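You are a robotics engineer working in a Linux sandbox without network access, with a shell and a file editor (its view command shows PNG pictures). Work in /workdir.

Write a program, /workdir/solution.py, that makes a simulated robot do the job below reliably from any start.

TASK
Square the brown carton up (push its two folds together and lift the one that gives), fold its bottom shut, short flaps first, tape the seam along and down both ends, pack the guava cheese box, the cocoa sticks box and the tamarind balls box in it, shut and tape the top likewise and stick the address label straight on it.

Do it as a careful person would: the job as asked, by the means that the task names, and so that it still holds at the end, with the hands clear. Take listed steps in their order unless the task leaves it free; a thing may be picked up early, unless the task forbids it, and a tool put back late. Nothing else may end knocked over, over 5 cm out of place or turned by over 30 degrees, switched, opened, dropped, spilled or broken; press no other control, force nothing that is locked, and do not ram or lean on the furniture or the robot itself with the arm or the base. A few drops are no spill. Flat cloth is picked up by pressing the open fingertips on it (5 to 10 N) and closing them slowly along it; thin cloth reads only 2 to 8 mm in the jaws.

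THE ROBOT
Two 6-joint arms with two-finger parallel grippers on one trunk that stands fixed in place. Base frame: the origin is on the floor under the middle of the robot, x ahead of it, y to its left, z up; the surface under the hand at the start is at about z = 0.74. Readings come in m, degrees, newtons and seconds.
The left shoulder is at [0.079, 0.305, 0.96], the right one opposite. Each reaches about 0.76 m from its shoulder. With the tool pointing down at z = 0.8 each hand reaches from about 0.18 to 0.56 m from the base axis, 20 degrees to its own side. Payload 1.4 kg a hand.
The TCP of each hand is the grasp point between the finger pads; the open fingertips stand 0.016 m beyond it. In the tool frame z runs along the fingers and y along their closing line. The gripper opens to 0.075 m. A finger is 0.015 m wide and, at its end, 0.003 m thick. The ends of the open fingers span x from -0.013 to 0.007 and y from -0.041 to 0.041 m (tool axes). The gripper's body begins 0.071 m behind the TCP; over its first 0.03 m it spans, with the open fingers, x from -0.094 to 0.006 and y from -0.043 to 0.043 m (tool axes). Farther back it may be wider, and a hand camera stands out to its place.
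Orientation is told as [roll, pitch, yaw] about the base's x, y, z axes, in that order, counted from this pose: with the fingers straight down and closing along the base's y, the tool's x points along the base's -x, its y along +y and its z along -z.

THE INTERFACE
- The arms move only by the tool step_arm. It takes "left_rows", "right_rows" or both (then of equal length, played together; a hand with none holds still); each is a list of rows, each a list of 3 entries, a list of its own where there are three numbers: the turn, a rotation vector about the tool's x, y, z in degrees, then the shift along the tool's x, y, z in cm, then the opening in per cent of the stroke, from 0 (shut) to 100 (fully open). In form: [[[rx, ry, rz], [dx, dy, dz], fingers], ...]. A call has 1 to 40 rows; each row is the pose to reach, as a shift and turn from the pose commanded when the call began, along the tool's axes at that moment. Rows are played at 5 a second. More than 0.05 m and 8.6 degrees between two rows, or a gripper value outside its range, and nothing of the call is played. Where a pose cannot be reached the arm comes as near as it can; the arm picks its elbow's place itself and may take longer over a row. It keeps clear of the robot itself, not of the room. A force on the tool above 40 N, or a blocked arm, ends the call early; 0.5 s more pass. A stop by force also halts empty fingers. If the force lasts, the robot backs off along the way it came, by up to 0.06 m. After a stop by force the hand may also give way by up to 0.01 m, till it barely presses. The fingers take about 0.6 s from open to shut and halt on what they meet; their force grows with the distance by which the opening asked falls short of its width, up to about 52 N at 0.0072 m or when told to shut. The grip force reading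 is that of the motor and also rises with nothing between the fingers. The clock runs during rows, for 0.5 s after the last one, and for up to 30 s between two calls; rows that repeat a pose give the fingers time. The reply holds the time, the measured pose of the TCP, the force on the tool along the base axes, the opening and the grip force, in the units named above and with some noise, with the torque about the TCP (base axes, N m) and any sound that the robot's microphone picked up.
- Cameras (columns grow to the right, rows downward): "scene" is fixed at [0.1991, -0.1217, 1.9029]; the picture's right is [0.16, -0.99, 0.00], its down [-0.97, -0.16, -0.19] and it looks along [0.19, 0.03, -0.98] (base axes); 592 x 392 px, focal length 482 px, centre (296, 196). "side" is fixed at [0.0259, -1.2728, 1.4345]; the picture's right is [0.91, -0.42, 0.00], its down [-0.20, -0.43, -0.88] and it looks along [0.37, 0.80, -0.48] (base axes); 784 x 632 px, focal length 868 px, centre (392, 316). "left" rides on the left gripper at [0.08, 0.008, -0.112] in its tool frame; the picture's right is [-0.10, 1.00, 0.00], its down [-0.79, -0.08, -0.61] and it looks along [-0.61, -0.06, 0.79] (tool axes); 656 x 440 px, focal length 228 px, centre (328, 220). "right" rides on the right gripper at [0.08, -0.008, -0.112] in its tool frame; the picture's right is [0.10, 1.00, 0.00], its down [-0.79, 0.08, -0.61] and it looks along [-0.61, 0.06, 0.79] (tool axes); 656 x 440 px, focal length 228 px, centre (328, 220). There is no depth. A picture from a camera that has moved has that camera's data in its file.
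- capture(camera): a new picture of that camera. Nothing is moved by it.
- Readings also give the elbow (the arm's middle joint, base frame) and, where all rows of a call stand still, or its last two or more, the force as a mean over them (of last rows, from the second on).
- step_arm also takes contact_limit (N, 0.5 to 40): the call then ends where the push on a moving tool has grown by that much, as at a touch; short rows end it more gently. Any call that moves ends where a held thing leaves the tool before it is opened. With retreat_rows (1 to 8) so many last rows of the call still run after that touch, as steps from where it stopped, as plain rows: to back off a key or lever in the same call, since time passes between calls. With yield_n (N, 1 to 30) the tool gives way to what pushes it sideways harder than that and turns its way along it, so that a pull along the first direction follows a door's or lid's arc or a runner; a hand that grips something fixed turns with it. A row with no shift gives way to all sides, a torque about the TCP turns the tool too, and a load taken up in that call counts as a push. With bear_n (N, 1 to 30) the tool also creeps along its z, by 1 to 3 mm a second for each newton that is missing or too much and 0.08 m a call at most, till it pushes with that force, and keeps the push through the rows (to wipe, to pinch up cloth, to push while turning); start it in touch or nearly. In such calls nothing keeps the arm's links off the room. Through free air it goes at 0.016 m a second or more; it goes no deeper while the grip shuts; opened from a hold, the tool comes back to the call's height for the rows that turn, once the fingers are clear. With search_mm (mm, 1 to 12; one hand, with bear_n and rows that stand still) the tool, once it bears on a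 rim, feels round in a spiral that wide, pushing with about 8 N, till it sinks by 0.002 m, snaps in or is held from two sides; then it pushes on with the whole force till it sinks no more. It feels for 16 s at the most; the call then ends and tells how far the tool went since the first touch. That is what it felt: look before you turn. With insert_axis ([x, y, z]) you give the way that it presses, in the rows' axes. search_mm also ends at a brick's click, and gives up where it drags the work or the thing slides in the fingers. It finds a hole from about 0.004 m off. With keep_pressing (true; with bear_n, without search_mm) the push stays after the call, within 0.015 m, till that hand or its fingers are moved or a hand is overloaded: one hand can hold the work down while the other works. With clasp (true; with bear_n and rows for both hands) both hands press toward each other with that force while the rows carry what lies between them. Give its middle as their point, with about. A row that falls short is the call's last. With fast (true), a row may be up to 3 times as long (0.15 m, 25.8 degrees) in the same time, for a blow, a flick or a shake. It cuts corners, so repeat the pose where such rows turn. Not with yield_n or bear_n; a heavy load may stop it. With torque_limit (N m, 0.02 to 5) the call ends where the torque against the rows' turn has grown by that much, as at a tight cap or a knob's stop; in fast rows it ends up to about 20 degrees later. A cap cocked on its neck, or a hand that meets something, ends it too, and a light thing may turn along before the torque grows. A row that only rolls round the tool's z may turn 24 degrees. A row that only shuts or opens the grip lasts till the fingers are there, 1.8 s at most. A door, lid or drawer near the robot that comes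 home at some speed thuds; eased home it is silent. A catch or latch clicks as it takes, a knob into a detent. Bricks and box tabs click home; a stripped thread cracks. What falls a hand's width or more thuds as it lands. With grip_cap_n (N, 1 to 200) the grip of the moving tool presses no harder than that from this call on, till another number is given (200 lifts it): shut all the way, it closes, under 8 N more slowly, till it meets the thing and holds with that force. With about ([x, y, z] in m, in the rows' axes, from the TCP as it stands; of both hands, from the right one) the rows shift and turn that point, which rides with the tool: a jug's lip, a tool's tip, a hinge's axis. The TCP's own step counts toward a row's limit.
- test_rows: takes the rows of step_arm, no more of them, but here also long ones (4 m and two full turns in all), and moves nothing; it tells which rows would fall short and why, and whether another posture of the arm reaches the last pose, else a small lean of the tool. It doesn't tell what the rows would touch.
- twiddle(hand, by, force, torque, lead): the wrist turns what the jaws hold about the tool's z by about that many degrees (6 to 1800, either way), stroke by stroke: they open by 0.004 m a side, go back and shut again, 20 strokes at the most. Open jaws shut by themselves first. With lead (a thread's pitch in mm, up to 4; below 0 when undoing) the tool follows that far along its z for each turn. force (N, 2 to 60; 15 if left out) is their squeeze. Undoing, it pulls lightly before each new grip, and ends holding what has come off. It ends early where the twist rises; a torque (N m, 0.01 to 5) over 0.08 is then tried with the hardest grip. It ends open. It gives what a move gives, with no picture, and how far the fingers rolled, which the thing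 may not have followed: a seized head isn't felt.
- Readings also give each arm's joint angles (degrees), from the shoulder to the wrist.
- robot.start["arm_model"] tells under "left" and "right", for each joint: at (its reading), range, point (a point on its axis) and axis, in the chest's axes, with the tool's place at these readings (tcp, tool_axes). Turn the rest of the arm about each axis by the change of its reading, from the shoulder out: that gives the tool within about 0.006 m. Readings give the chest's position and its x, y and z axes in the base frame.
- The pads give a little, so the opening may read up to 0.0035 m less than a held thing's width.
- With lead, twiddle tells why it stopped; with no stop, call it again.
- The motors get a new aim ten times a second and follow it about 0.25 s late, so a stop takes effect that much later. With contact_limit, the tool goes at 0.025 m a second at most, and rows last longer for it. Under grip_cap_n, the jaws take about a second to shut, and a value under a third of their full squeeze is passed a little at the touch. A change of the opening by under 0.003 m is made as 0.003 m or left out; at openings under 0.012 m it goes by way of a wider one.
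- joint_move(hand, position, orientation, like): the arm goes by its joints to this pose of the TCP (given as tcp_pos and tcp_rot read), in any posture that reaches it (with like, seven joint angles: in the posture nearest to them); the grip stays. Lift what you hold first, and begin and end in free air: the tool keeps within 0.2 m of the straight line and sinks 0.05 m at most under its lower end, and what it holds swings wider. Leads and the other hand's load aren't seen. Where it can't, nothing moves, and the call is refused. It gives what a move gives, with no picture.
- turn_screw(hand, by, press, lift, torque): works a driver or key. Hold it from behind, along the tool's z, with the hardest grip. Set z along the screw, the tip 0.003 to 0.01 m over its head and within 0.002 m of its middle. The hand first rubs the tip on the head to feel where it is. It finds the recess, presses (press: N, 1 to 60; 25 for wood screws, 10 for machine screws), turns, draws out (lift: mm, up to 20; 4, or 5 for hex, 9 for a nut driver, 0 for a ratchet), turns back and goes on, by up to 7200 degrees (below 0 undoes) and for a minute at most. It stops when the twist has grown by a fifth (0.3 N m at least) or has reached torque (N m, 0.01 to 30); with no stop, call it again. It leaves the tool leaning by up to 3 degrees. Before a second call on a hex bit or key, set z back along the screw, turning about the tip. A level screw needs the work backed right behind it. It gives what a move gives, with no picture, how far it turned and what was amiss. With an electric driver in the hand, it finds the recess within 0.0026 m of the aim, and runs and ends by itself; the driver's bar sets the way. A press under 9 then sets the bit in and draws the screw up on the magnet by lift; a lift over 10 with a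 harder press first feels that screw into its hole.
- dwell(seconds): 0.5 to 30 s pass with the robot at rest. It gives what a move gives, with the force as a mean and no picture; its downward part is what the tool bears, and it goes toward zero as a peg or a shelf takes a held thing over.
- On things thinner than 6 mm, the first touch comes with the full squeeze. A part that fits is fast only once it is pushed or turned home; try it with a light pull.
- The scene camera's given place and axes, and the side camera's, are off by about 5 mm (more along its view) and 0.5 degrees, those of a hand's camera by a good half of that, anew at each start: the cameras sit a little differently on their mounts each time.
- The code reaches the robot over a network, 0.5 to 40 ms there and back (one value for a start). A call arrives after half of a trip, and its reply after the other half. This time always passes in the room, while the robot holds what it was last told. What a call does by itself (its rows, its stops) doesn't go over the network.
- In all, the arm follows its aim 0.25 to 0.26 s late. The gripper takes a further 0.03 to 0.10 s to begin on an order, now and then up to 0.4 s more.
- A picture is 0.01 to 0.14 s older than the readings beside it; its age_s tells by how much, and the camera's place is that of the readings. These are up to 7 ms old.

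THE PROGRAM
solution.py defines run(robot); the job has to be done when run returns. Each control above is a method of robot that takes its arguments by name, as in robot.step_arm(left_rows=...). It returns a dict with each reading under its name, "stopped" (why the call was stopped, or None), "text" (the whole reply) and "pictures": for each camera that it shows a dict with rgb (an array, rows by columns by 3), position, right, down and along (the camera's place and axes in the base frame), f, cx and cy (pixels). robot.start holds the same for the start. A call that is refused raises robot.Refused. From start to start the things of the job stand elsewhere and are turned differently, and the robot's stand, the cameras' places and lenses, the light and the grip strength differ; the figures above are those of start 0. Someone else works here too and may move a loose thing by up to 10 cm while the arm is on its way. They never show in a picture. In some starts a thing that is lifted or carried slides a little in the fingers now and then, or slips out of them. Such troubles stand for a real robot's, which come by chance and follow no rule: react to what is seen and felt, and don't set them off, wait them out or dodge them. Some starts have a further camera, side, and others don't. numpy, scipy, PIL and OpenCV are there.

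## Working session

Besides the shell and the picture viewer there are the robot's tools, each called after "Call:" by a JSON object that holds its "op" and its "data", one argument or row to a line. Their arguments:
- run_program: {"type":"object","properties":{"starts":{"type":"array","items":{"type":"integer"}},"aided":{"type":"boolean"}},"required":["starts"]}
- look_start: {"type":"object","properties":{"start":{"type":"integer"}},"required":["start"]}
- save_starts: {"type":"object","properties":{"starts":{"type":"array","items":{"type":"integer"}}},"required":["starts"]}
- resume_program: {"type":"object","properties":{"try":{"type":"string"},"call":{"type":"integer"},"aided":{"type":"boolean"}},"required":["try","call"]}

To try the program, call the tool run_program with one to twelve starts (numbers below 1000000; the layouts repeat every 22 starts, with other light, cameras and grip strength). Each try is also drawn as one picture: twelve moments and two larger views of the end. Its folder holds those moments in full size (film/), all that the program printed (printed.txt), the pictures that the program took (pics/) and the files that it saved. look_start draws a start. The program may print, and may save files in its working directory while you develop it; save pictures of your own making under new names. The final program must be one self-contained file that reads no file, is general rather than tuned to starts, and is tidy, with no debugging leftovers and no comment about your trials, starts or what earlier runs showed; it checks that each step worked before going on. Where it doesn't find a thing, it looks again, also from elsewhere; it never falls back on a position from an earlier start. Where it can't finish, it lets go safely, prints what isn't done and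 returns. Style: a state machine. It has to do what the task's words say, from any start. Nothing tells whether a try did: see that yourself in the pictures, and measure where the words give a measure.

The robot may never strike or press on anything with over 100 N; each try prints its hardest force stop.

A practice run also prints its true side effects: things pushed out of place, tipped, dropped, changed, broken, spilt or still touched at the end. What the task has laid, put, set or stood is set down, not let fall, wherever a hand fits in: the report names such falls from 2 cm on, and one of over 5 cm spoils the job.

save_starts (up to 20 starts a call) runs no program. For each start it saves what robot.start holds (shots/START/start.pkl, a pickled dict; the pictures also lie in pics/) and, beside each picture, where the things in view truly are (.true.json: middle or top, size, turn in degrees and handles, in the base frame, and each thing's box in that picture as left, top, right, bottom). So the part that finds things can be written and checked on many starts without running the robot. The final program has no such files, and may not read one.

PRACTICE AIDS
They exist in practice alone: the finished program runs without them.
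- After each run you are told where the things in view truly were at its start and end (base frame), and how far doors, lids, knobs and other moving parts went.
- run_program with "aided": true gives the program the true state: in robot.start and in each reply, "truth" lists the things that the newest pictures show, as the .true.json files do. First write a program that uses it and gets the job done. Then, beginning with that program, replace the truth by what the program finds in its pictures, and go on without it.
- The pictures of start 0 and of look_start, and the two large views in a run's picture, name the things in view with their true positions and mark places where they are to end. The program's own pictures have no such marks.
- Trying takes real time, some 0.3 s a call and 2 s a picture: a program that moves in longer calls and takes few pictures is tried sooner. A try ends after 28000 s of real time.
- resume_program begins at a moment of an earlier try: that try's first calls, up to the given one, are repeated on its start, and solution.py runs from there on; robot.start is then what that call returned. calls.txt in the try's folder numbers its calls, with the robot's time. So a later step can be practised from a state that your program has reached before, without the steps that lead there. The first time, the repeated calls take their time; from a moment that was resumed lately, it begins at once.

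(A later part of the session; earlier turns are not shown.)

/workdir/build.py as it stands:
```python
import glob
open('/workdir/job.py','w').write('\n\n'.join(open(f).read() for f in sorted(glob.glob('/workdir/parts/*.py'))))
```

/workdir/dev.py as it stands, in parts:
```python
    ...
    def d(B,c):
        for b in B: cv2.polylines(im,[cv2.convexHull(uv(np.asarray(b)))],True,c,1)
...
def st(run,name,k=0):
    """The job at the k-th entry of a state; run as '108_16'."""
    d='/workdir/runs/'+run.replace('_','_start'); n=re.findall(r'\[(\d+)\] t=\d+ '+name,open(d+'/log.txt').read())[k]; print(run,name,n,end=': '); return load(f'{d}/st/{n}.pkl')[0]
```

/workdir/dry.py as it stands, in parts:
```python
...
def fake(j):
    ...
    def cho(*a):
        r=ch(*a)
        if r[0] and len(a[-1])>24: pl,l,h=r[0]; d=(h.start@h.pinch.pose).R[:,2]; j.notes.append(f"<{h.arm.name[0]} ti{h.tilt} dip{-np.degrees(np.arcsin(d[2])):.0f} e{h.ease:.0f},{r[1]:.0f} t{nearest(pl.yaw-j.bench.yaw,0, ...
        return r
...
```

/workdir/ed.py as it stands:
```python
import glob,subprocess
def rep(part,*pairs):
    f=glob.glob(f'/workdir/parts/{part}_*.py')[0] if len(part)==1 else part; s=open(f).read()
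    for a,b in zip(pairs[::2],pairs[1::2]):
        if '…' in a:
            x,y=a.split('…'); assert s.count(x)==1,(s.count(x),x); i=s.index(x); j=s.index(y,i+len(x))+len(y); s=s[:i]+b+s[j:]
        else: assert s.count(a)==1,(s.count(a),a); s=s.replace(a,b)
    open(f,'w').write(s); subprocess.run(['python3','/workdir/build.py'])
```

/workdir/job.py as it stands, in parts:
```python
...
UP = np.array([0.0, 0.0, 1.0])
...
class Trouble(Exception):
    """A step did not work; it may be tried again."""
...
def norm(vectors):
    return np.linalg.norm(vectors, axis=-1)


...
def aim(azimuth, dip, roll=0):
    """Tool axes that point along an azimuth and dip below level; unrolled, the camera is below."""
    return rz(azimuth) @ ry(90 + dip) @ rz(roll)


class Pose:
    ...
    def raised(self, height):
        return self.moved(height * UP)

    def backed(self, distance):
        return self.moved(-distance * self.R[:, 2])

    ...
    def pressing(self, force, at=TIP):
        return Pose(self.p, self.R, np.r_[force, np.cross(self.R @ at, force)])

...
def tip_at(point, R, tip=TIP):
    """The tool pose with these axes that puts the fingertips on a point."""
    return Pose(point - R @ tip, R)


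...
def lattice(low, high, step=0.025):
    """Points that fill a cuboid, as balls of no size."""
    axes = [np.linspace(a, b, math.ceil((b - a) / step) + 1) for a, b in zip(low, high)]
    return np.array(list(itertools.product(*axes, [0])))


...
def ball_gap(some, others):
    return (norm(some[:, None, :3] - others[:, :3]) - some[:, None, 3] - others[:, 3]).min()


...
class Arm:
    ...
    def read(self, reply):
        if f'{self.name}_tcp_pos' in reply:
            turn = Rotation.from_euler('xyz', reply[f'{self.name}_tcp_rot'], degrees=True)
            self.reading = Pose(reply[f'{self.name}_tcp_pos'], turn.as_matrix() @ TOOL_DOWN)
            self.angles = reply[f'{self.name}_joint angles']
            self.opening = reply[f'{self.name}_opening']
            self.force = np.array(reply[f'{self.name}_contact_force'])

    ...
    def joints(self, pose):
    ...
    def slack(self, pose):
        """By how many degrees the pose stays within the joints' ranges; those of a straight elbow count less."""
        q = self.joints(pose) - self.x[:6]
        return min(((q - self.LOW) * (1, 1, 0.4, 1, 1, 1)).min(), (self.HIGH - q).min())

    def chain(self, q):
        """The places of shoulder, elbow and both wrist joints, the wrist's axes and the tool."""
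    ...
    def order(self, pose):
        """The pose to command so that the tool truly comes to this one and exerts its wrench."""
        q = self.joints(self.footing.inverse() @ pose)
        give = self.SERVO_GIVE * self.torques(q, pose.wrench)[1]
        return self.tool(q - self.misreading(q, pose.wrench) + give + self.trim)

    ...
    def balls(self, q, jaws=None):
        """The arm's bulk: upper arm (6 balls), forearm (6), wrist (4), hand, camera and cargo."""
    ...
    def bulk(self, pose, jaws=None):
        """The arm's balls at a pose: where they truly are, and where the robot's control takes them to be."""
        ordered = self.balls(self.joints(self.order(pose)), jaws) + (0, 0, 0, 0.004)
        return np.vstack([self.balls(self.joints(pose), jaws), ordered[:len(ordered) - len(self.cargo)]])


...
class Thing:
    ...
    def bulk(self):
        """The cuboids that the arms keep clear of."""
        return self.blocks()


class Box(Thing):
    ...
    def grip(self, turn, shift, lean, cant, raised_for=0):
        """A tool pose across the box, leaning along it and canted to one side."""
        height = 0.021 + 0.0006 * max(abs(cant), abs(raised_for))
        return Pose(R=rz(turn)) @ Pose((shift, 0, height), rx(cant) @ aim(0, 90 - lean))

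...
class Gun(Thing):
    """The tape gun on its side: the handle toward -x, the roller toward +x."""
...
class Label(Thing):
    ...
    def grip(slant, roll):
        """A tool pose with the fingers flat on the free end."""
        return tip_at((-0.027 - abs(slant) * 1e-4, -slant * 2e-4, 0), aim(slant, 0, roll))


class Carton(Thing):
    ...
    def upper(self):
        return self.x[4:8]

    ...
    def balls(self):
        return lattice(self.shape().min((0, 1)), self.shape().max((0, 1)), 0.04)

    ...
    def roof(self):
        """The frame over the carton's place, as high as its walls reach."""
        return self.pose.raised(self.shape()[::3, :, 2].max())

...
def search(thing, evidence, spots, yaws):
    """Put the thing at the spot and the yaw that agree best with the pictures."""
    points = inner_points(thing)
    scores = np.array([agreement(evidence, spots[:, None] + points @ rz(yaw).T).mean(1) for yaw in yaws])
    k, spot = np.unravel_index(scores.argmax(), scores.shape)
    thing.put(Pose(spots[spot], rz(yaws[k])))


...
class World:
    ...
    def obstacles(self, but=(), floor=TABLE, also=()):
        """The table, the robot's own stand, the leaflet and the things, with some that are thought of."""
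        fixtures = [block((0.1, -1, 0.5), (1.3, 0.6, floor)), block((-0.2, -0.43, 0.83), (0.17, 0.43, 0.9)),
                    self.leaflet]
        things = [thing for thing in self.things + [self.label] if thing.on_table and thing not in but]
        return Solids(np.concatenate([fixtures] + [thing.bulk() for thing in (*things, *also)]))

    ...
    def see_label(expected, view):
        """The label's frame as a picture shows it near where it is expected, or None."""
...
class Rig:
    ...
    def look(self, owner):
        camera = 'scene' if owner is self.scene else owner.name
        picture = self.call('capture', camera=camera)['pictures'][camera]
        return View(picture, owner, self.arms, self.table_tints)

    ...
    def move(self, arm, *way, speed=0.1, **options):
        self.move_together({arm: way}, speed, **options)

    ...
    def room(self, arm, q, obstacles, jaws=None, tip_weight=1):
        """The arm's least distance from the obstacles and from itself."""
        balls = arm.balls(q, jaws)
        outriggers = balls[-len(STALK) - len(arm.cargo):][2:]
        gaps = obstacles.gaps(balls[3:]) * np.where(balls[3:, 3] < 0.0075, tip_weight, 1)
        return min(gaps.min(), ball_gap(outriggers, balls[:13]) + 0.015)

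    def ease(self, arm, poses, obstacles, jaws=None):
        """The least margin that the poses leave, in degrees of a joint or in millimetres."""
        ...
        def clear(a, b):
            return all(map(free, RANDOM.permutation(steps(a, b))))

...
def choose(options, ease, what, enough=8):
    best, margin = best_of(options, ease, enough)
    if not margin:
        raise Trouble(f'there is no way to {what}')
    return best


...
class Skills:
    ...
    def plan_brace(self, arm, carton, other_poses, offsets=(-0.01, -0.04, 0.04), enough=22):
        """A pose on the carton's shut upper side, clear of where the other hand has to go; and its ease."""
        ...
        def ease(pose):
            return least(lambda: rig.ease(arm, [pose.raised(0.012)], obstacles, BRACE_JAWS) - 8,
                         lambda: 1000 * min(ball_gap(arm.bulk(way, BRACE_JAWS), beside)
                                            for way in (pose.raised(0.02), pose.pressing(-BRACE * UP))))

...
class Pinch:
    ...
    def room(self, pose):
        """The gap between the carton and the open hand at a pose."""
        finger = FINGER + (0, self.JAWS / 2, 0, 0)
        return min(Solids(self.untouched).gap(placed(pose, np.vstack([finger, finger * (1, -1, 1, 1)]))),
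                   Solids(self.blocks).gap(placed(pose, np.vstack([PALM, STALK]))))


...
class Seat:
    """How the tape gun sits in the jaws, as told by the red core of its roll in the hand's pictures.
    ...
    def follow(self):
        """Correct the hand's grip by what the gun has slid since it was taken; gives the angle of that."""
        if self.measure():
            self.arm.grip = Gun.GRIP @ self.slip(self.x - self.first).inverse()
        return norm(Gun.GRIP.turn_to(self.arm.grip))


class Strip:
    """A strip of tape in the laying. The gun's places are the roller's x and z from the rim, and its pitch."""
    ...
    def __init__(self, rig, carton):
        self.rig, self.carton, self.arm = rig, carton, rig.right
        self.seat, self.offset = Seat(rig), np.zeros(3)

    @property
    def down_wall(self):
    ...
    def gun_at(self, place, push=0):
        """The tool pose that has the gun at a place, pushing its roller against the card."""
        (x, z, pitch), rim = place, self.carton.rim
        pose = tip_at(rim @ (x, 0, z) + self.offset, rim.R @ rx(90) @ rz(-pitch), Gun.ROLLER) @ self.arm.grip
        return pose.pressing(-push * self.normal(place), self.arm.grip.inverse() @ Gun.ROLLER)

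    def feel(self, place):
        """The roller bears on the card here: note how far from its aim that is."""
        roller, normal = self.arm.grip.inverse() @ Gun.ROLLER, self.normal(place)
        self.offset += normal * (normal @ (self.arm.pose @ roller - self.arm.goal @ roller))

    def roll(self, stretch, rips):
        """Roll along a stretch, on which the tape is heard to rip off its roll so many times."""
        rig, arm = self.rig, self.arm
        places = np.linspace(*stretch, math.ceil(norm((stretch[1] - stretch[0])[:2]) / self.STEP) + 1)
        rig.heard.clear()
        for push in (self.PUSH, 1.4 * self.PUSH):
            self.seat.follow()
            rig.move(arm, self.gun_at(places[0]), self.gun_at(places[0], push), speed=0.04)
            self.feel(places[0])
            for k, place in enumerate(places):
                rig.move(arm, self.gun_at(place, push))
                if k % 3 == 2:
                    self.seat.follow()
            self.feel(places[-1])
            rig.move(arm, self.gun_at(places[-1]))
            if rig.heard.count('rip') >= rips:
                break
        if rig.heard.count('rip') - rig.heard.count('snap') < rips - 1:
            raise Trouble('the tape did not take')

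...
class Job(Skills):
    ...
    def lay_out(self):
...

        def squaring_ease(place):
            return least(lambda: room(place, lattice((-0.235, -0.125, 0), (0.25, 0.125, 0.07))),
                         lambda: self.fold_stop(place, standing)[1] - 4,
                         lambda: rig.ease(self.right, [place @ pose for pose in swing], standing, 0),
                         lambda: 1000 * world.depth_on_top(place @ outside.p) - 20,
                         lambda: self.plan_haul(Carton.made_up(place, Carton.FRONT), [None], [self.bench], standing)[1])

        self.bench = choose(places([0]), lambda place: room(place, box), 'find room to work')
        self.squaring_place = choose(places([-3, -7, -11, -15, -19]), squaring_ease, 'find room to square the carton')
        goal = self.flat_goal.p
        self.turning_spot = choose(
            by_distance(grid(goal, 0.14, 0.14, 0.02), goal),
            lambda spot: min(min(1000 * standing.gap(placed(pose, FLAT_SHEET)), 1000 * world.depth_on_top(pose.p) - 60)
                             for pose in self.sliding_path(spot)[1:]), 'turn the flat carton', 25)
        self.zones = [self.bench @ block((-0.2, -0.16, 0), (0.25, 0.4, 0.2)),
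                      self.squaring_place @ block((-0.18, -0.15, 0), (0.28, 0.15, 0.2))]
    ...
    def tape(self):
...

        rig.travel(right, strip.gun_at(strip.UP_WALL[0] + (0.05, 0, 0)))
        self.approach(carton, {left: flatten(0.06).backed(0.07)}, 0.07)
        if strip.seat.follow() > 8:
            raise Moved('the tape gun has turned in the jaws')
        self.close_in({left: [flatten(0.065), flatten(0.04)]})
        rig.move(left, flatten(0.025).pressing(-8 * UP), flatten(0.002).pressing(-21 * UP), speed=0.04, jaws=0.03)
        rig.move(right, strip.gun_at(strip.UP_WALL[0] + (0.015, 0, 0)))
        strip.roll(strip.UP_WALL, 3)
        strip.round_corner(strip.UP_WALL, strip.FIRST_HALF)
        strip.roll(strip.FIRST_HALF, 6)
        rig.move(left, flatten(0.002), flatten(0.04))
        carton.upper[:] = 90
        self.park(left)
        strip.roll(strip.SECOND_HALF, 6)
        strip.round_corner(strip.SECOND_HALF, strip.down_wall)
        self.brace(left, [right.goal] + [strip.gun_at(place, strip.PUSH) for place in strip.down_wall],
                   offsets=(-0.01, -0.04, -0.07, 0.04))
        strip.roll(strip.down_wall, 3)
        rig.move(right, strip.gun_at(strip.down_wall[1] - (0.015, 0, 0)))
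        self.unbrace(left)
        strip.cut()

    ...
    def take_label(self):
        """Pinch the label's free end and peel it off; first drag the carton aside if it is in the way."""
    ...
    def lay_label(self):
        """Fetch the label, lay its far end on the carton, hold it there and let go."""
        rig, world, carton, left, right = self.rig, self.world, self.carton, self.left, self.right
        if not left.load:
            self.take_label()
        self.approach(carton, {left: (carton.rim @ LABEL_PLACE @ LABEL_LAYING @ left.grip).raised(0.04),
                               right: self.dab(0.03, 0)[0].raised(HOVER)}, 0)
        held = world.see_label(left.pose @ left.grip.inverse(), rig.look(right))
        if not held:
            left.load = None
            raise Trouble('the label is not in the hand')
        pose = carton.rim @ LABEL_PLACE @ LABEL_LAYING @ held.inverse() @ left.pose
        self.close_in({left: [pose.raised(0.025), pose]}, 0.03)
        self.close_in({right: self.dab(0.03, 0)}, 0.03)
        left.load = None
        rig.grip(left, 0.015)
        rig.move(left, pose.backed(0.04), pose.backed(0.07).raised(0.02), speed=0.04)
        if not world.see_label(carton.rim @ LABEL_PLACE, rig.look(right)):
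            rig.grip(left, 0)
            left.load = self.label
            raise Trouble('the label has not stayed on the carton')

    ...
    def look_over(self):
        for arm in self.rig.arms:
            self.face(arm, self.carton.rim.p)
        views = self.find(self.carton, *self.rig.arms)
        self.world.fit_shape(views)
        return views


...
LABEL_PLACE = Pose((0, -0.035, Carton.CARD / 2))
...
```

View /workdir/tmp/a.png

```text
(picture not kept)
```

```bash
cd /workdir && cat > _t.py <<'EOF'
from dev import *
C=collections.Counter(); D={'bottom':[],'top':[]}
for f in sorted(glob.glob('runs/1[1-3]?_start*/log.txt')):
    s=open(f).read()
    C.update(re.findall(r'\] (\d+ of \d+)',s))
    for k in D:
        m=re.search(f'fold the {k} shut(.*?)tape the',s,re.S)
        if m:
            b=np.array(re.findall(r'brown +\S+ \[ *(\S+) +(\S+?) *\] (\S+)',m[1]),float)
            if len(b)>2: D[k].append((b[-1]-b[-3])*(1e3,1e3,1))
print(C)
for k in D: print(k,np.percentile(D[k],(0,25,50,75,100),axis=0).T.round(1).tolist())
for run,name in (('139_55','tape the bottom'),('136_33','tape the top')):
  j=st(run,name); print()
  r=j.right; l=j.left; r.load=j.gun; r.grip=Gun.GRIP; j.gun.on_table=False; r.jaws=0.019
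  s=Strip.__new__(Strip); s.rig,s.carton,s.arm,s.offset=j.rig,j.carton,r,np.zeros(3)
  j.carton.upper[:]=90
  for x,y in ((.386,-.13),(.405,-.13),(.405,-.16),(.425,-.18),(.425,-.11)):
    out=[]
    for yaw in (-98,-94,-90,-86,-82):
      j.carton.x[:3]=x,y,yaw; W=s.down_wall
      others=[s.gun_at(np.add(W[0],(-0.014,0,0)))]+[s.gun_at(w,5.5) for w in W]
      P,e=j.plan_brace(l,j.carton,others,offsets=(-0.01,-0.04,-0.07,0.04))
      sl=min(r.slack(r.order(s.gun_at(w,5.5))) for S in (s.UP_WALL,s.FIRST_HALF,s.SECOND_HALF,W) for w in S)
      out.append(f'{e:.0f}/{sl:.0f}')
    print(x,y,out)
EOF
python3 _t.py
```

```text
Counter({'6 of 6': 114, '3 of 3': 113, '7 of 6': 4, '10 of 6': 3, '0 of 3': 2, '4 of 3': 2, '2 of 3': 2, '15 of 6': 1, '11 of 6': 1, '5 of 3': 1})
bottom [[-5.0, -1.0, 0.0, 1.0, 2.0], [-9.0, -4.0, -3.0, -1.0, 4.0], [0.9, 2.6, 3.2, 4.1, 6.2]]
top [[-3.0, -1.0, 0.0, 0.0, 3.0], [-3.0, 0.0, 1.0, 4.0, 7.0], [-1.1, -0.1, 0.7, 1.5, 2.7]]
139_55 tape the bottom 287: 
0.386 -0.13 ['9/3', '10/5', '8/7', '2/9', '0/11']
0.405 -0.13 ['12/5', '12/7', '12/9', '9/11', '1/13']
0.405 -0.16 ['6/6', '7/8', '7/10', '4/12', '0/14']
0.425 -0.18 ['0/9', '2/11', '2/13', '4/15', '7/17']
0.425 -0.11 ['11/3', '13/8', '13/10', '14/13', '10/15']
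136_33 tape the top 660: 
0.386 -0.13 ['11/-3', '11/-1', '12/1', '6/4', '1/8']
0.405 -0.13 ['12/-0', '12/2', '13/5', '12/8', '8/11']
0.405 -0.16 ['7/0', '8/3', '8/6', '9/10', '7/13']
0.425 -0.18 ['1/5', '3/8', '4/11', '6/15', '6/16']
0.425 -0.11 ['12/2', '15/6', '15/8', '15/11', '15/14']
```

```bash
cd /workdir && cat > _t.py <<'EOF'
from dev import *
from scipy.optimize import differential_evolution
run,name=(('139_55','tape the bottom'),('136_33','tape the top'))[int(sys.argv[1])]
j=st(run,name); print()
r=j.right; l=j.left; r.load=j.gun; r.grip=Gun.GRIP; j.gun.on_table=False; r.jaws=0.019
s=Strip.__new__(Strip); s.rig,s.carton,s.arm,s.offset=j.rig,j.carton,r,np.zeros(3)
j.carton.upper[:]=90
for x,y,yaw in ((.386,-.13,-83),(.405,-.16,-83),(.425,-.18,-89),(.425,-.11,-87)):
    j.carton.x[:3]=x,y,yaw; W=s.down_wall; O=j.world.obstacles(); roof=j.carton.roof
    others=[s.gun_at(np.add(W[0],(-0.014,0,0)))]+[s.gun_at(w,5.5) for w in W]; beside=np.vstack([r.bulk(p) for p in others]); n=len(r.balls(r.joints(others[0]))); N=len(beside)//3
    def parts(v):
        pose=tip_at(roof@(v[0],v[1],0),aim(*v[2:]))
        return j.rig.ease(l,[pose.raised(0.012)],O,0.02)-8,1000*min(ball_gap(l.bulk(w,0.02),beside) for w in (pose.raised(0.02),pose.pressing(-15*UP))),pose
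    R=differential_evolution(lambda v:-min(parts(v)[:2]),[(-.09,.05),(-.05,.05),(-120,20),(30,85),(-130,130)],maxiter=22,popsize=10,polish=False,seed=1)
    a,b,P=parts(R.x); A=l.bulk(P.pressing(-15*UP),0.02); d=norm(A[:,None,:3]-beside[:,:3])-A[:,3:]-beside[:,3]; i,k=np.unravel_index(d.argmin(),d.shape)
    print(x,y,yaw,round(a),round(b),R.x.round(3),l.joints(P).round(),i%60,k%N%n)
EOF
export OMP_NUM_THREADS=1 OPENBLAS_NUM_THREADS=1; python3 _t.py 0 & python3 _t.py 1 > tmp/o8; wait; cat tmp/o8
```

```text
139_55 tape the bottom 287: 
0.386 -0.13 -83 8 2 [ -0.044  -0.049 -39.483  50.087 -31.   ] [-56.  18. 104.  20.  10. -43.] 3 15
0.405 -0.16 -83 14 3 [ -0.057  -0.038 -31.601  52.63  -15.167] [-56.  28.  88.  30.  15. -35.] 10 8
0.425 -0.18 -89 6 5 [ -0.049  -0.018 -83.232  63.285  69.488] [-51.  41.  65.  51. -14.  99.] 59 67
0.425 -0.11 -87 15 16 [ -0.076  -0.045  -7.812  58.527 -14.609] [-51.  25.  88.  43.  21. -53.] 10 8
136_33 tape the top 660: 
0.386 -0.13 -83 7 4 [ -0.072  -0.028 -75.315  68.823  77.57 ] [-54.  27. 102.  31.  -8.  98.] 59 68
0.405 -0.16 -83 12 10 [ -0.061  -0.049 -29.707  66.943 -27.702] [-54.  39.  80.  39.   9. -50.] 9 6
0.425 -0.18 -89 5 5 [ -0.026  -0.004 -87.642  58.274  54.816] [-50.  49.  67.  38. -19.  88.] 8 7
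0.425 -0.11 -87 16 17 [  0.008   0.008 -42.899  45.831  -3.553] [-49.  39.  90.   7.   4.  -8.] 39 66
```

```bash
cd /workdir && cat > _t.py <<'EOF'
from dev import *
for run,name,k in (('136_36','tape the bottom',-1),('136_36','tape the top',-1),('139_44','tape the top',-1),('139_44','tape the bottom',-1),('136_33','tape the top',1),('136_33','tape the top',-1)):
    j=st(run,name,k)
    r=j.right; l=j.left; r.load=j.gun; r.grip=Gun.GRIP; j.gun.on_table=False; r.jaws=0.019
    s=Strip.__new__(Strip); s.rig,s.carton,s.arm,s.offset=j.rig,j.carton,r,np.zeros(3)
    j.carton.upper[:]=90; W=s.down_wall; l.trim*=0; r.trim*=0
    others=[s.gun_at(np.add(W[0],(-0.014,0,0)))]+[s.gun_at(w,5.5) for w in W]
    P,e=j.plan_brace(l,j.carton,others,offsets=(-0.01,-0.04,-0.07,0.04))
    ql=l.joints(l.order(P.pressing(-15*UP))); A=l.balls(ql,0.02); out=[]
    for o in others:
        q=r.joints(r.order(o)); B=r.balls(q)[:-len(r.cargo)]; d=norm(A[:,None,:3]-B[:,:3])-A[:,3:]-B[:,3]; i,k=np.unravel_index(d.argmin(),d.shape)
        a,b=l.chain(ql),r.chain(q); seg=norm(np.linspace(a[1],a[2],30)[:,None]-np.linspace(b[1],b[2],30)).min()
        d[6:12,6:12]=1; out.append((int(i),int(k),round((norm(A[i,:3]-B[k,:3])-A[i,3]-B[k,3])*1e3),round(seg*1e3),tuple(map(int,np.unravel_index(d.argmin(),d.shape))),round(d.min()*1e3)))
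    print(j.carton.x[:3],round(e),out[:2])
EOF
python3 _t.py
```

```text
136_36 tape the bottom 277: [  0.43   -0.176 -87.195] 6 [(9, 8, 21, 133, (4, 15), 29), (59, 59, 17, 134, (59, 59), 17)]
136_36 tape the top 590: [  0.426  -0.171 -88.772] 6 [(8, 7, 21, 139, (5, 8), 42), (8, 7, 20, 139, (59, 59), 24)]
139_44 tape the top 625: [  0.395  -0.09  -88.876] 15 [(10, 7, 44, 169, (59, 9), 52), (10, 7, 36, 161, (59, 9), 48)]
139_44 tape the bottom 289: [  0.404  -0.101 -85.474] 15 [(10, 8, 30, 153, (59, 9), 42), (10, 8, 26, 149, (59, 9), 36)]
136_33 tape the top 774: [  0.386  -0.125 -88.494] 11 [(2, 15, 22, 151, (2, 15), 22), (9, 7, 23, 147, (2, 15), 30)]
136_33 tape the top 1073: [  0.386  -0.175 -92.114] 6 [(8, 7, 17, 135, (3, 15), 22), (8, 7, 15, 135, (59, 59), 20)]
```

```bash
cd /workdir && cat > _t.py <<'EOF'
from ed import rep
rep('b', """        ordered = self.balls(self.joints(self.order(pose)), jaws) + (0, 0, 0, 0.004)
""", """        ordered = self.balls(self.joints(self.order(pose)), jaws) + (0, 0, 0, 0.004)
        ordered[6:12, 3] += 0.004
""")
rep('h', "shift = choose((0, -0.03, -0.06, -0.09), lambda shift: rig.ease(arm, way(shift), obstacles), 'drag the carton')",
"""shift = choose((0, -0.03, 0.03, -0.06, 0.06, -0.09, 0.09), lambda shift: rig.ease(arm, way(shift), obstacles),
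                       'drag the carton')""",
"box = lattice((-0.11, -0.135, 0), (0.11, 0.135, 0.15))", "box = lattice((-0.11, -0.1, 0), (0.11, 0.1, 0.15))")
EOF
python3 _t.py; time HAUL=1 LAY="00 11 14 18" W=900 ./D "put the tape gun back"; grep -E "(7|10|11|15) of 6|[0245] of 3" runs/1[1-3]?_start*/log.txt | grep -v 136_start33 | cut -c6-90
```

```text
00 0.43,-0.11,-90 0.40,-0.11,-94 0s   TROUBLE lay out the work: object of type Solids has no len() [(lay_out, 1814), (c1, 44), (choose, 1229), (best_of, 1220), (squaring_ease, 1807), (least, 1212), (<lambda>, 1811)]
11 0.43,-0.13,-90 0s   TROUBLE lay out the work: object of type Solids has no len() [(lay_out, 1814), (c1, 44), (choose, 1229), (best_of, 1220), (squaring_ease, 1807), (least, 1212), (<lambda>, 1811)]
14 0.38,-0.13,-90 0.36,-0.25,-93 0s   TROUBLE lay out the work: object of type Solids has no len() [(lay_out, 1814), (c1, 44), (choose, 1229), (best_of, 1220), (squaring_ease, 1807), (least, 1212), (<lambda>, 1811)]
18 0.43,-0.11,-90 0s   TROUBLE lay out the work: object of type Solids has no len() [(lay_out, 1814), (c1, 44), (choose, 1229), (best_of, 1220), (squaring_ease, 1807), (least, 1212), (<lambda>, 1811)]
110_start17/log.txt:  [256] roll [ 0. -0.  0.] 0 of 3 open 0.0217
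119_start26/log.txt:  [724] roll [-0.  2. -2.] 4 of 3 seat 2 0.8
119_start31/log.txt:  [350] roll [-0.  5. -3.] 15 of 6 seat 0 0.1
136_start43/log.txt:  [563] roll [-0.  4.  3.] 10 of 6 seat -1 -2.9
136_start43/log.txt:  [589] roll [-0.  4. -1.] 7 of 6 seat -0 -3.0
139_start48/log.txt:  [806] roll [ 0. -2.  1.] 11 of 6 seat -1 0.4
139_start48/log.txt:  [832] roll [ 0. -2. -1.] 7 of 6 seat -0 0.1
139_start55/log.txt:  [559] roll [-0.  3.  1.] 10 of 6 seat -2 -0.1
139_start55/log.txt:  [585] roll [-0.  3. -2.] 7 of 6 seat -0 -0.0
139_start57/log.txt:  [694] roll [ 0.  3. -0.] 4 of 3 seat 0 0.4
139_start74/log.txt:  [758] roll [-0.  3.  0.] 5 of 3 seat 1 0.8
real	1m5.529s
user	2m8.063s
sys	0m0.275s
```

```bash
cd /workdir && cat > _t.py <<'EOF'
from ed import rep
rep('./dry.py', "len(a[-1])>24", "len(a[3])>24")
rep('h', "lambda place: room(place, box), 'find room to work')", "lambda place: min(room(place, box), 1000 * place.p[0] - 390), 'find room to work')",
"strip.roll(strip.UP_WALL, 3)", "strip.roll(strip.UP_WALL, 2)", "strip.roll(strip.FIRST_HALF, 6)", "strip.roll(strip.FIRST_HALF, 8)",
"strip.roll(strip.SECOND_HALF, 6)", "strip.roll(strip.SECOND_HALF, 14)", "strip.roll(strip.down_wall, 3)", "strip.roll(strip.down_wall, 18)",
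"""        rig.move(left, pose.backed(0.04), pose.backed(0.07).raised(0.02), speed=0.04)
        if not world.see_label(carton.rim @ LABEL_PLACE, rig.look(right)):
            rig.grip(left, 0)
            left.load = self.label
""", """        rig.move(left, pose.backed(0.05), speed=0.04)
        if not world.see_label(carton.rim @ LABEL_PLACE, rig.look(right)):
            rig.grip(left, 0)
            left.load = self.label
""", """        if not left.load:
            self.take_label()
""", """        if not left.load:
            if not self.label.on_table and any(world.see_label(carton.rim @ LABEL_PLACE, view) for view in self.look_over()):
                return
            self.take_label()
""")
rep('g', '''        """Roll along a stretch, on which the tape is heard to rip off its roll so many times."""
        rig, arm = self.rig, self.arm
…            raise Trouble('the tape did not take')
''', '''        """Roll along a stretch, or a step farther, till the tape has been heard to rip so many times in all."""
        rig, arm, (first, last) = self.rig, self.arm, stretch
        steps = math.ceil(norm((last - first)[:2]) / self.STEP)
        self.seat.follow()
        rig.move(arm, self.gun_at(first), self.gun_at(first, self.PUSH), speed=0.04)
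        self.feel(first)
        for k in range(steps + 2):
            place = first + (last - first) * k / steps
            rig.move(arm, self.gun_at(place, self.PUSH))
            if k % 3 == 2:
                self.seat.follow()
            if k >= steps and rig.heard.count('rip') >= rips:
                break
        self.feel(place)
        rig.move(arm, self.gun_at(place))
        if rig.heard.count('rip') < rips or 'snap' in rig.heard:
            raise Trouble('the tape did not take')
''', """        self.seat, self.offset = Seat(rig), np.zeros(3)
""", """        self.seat, self.offset = Seat(rig), np.zeros(3)
        rig.heard.clear()
""")
EOF
python3 _t.py; for s in 57 74; do S=$s N=999 W=150 ./G 139 | grep -A12 "tape the top" | grep -E "roll|snap"; done;  S=33 ./G 137 | tail -3; grep -B1 -h snap runs/13[69]_start*/log.txt | grep -c roll; time HAUL=1 LAY="00 11 14 18" W=900 ./D "put the tape gun back"
```

```text
 [632] roll [-0 -1 0] 3 of 3 seat -1 -.4
 [653] roll [-0 -1 -1] 6 of 6 seat -0 .7
 [679] roll [-0 -1 -0] 6 of 6 seat 1 .6
 [694] heard: snap, rip
 [694] roll [0 3 -0] 4 of 3 seat 0 .4
 [699] heard: snap
 [749] heard: snap, rip
 [758] roll [-0 3 0] 5 of 3 seat 1 .8
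 [779] roll [-0 3 -3] 6 of 6 seat 1 .9
 [805] roll [-0 3 -4] 6 of 6 seat 2 .5
 [820] roll [-0 3 -4] 3 of 3 seat 2 .7
 [825] heard: snap
 [757] roll [-0 3 -2] 3 of 3 seat 2 .8
 [762] heard: snap
[762] t=1172 end, real 264 cpu 14
45
00 0.43,-0.11,-90 0.39,-0.24,-109 850s b b b slide_gun 11cm,0 <l ti13 dip0 e5,5 t0 b0 l2> <r ti0 dip44 e6,6 t-120 b3 l2> <l ti0 dip66 e14,13 t-180 b0 l2> b b   lay out the work: cpu 96 sim 0   lay the carton on its end: cpu 59 sim 57   (gives:2000, r ball43 x0.3) -2.9   (swing:1994, r ball43 x0.3) -2.9
11 0.43,-0.13,-90 0.39,-0.24,-109 845s b b b slide_gun 10cm,15 push_into_reach <l ti13 dip0 e15,10 t0 b0 l2> <r ti0 dip44 e6,6 t-120 b3 l2> <l ti0 dip66 e12,11 t-180 b0 l2> b b   lay out the work: cpu 64 sim 0   lay the carton on its end: cpu 53 sim 57   (gives:2000, r ball43 x0.3) -2.9   (swing:1994, r ball43 x0.3) -2.9
14 0.41,-0.17,-90 0.39,-0.26,-109 804s b b slide_gun 6cm,0 <l ti13 dip0 e11,11 t0 b0 l2> <r ti0 dip44 e6,6 t-120 b0 l2> <l ti0 dip66 e8,8 t-180 b0 l2> b   lay the carton on its end: cpu 73 sim 59   (gives:2000, r ball43 x0.3) -2.9   (swing:1994, r ball43 x0.3) -2.9   (roll:1677, r ball11 x0.2) -5.8   (roll:1683, r ball11 x0.2) -5.8   (tape:2275, r ball11 x0.2) -6.2   (unbrace:1392, r ball11 x0.2) -6.2   (cut:1695, r ball11 x0.2) -6.2
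18 0.43,-0.11,-90 0.38,-0.25,-109 818s b b b <l ti13 dip0 e6,6 t0 b0 l2> slide_gun 4cm,20 <r ti0 dip44 e6,6 t-120 b3 l2> <l ti0 dip66 e12,12 t-180 b0 l2> b   lay out the work: cpu 197 sim 0   lay the carton on its end: cpu 75 sim 57   (gives:2000, r ball43 x0.3) -2.9   (swing:1994, r ball43 x0.3) -2.9
real	8m20.791s
user	13m13.313s
sys	0m0.537s
```

```bash
cd /workdir; ls; wc -l parts/*.py; cat cfg.json; grep -n "class Strip" -A 260 parts/g_skills.py | head -330
```

```text
D
G
L
M
R
T
__pycache__
_t.py
_t2.py
body.py
build.py
cfg.json
crop.py
dev.py
dry.py
ed.py
exp.py
feas.py
harness.py
job.py
kin.py
lay
layout.py
map.py
mklay.py
mont.py
parts
pics
rig.py
runs
shots
solution.py
start0
stub.py
syn
tmp
vis.py
   181 parts/a_geometry.py
   163 parts/b_arm.py
   227 parts/c_things.py
   267 parts/d_vision.py
   150 parts/e_world.py
   234 parts/f_rig.py
   477 parts/g_skills.py
   790 parts/h_job.py
  2489 total
{"fails":4}
401:class Strip:
402-    """A strip of tape in the laying. The gun's places are the roller's x and z from the rim, and its pitch."""
403-
404-    END, TOP = Carton.LENGTH / 2 + Carton.CARD + Gun.RADIUS, Carton.CARD / 2 + Gun.RADIUS
405-    UP_WALL = np.array([(END, -0.043, 103), (END, -0.005, 103)])
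406-    FIRST_HALF = np.array([(0.1, TOP, 92), (0.009, TOP, 75)])
407-    SECOND_HALF = np.array([(0.009, TOP, 75), (-0.1, TOP, 18)])
408-    PUSH, STEP = 5.5, 0.008
409-
410-    def __init__(self, rig, carton):
411-        self.rig, self.carton, self.arm = rig, carton, rig.right
412-        self.seat, self.offset = Seat(rig), np.zeros(3)
413-        rig.heard.clear()
414-
415-    @property
416-    def down_wall(self):
417-        """The last stretch. Close to the robot the handle stays higher, or the wrist would meet its stand."""
418-        return np.array([(-self.END, -0.006, 9), (-self.END, -0.046, np.interp(self.carton.x[0], (0.38, 0.415), (23, 12)))])
419-
420-    def normal(self, place):
421-        return self.carton.pose.R @ (UP if place[1] > 0 else (np.sign(place[0]), 0, 0))
422-
423-    def gun_at(self, place, push=0):
424-        """The tool pose that has the gun at a place, pushing its roller against the card."""
425-        (x, z, pitch), rim = place, self.carton.rim
426-        pose = tip_at(rim @ (x, 0, z) + self.offset, rim.R @ rx(90) @ rz(-pitch), Gun.ROLLER) @ self.arm.grip
427-        return pose.pressing(-push * self.normal(place), self.arm.grip.inverse() @ Gun.ROLLER)
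428-
429-    def feel(self, place):
430-        """The roller bears on the card here: note how far from its aim that is."""
431-        roller, normal = self.arm.grip.inverse() @ Gun.ROLLER, self.normal(place)
432-        self.offset += normal * (normal @ (self.arm.pose @ roller - self.arm.goal @ roller))
433-
434-    def roll(self, stretch, rips):
435-        """Roll along a stretch, or a step farther, till the tape has been heard to rip so many times in all."""
436-        rig, arm, (first, last) = self.rig, self.arm, stretch
437-        steps = math.ceil(norm((last - first)[:2]) / self.STEP)
438-        self.seat.follow()
439-        rig.move(arm, self.gun_at(first), self.gun_at(first, self.PUSH), speed=0.04)
440-        self.feel(first)
441-        for k in range(steps + 2):
442-            place = first + (last - first) * k / steps
443-            rig.move(arm, self.gun_at(place, self.PUSH))
444-            if k % 3 == 2:
445-                self.seat.follow()
446-            if k >= steps and rig.heard.count('rip') >= rips:
447-                break
448-        self.feel(place)
449-        rig.move(arm, self.gun_at(place))
450-        if rig.heard.count('rip') < rips or 'snap' in rig.heard:
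451-            raise Trouble('the tape did not take')
452-
453-    def round_corner(self, last, coming):
454-        wall, top = sorted((last[1], coming[0]), key=lambda place: place[1])
455-        out, up = (0.014 * np.sign(wall[0]), 0, 0), (0, 0.012, 0)
456-        way = [wall + out, (wall[0], *top[1:]) + np.add(out, up), top + up]
457-        self.rig.move(self.arm, *map(self.gun_at, way[::1 if wall[0] > 0 else -1]), speed=0.06)
458-
459-    def cut(self):
460-        """Tip the gun toward its blade and draw it off the wall till the tape snaps."""
461-        self.rig.move(self.arm, self.gun_at((-self.END - 0.03, -0.04, 52)), self.gun_at((-self.END - 0.1, 0.06, 70)))
462-        if 'snap' not in self.rig.heard:
463-            raise Trouble('the tape was not cut')
464-
465-
466-def viewpoint(target, axes, distance):
467-    """The tool pose with these axes whose camera sees a point above the fingertips."""
468-    return Pose(target - axes @ (CAMERA + distance * unit((-0.27, 0, 1))), axes)
469-
470-
471-def column(pose):
472-    """The poses on a hand's way straight down to this one."""
473-    return [pose.raised(share * HOVER) for share in (0, 1, 0.33, 0.67)]
474-
475-
476-def by_distance(spots, point):
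477-    return spots[np.argsort(norm(spots - point))]
```

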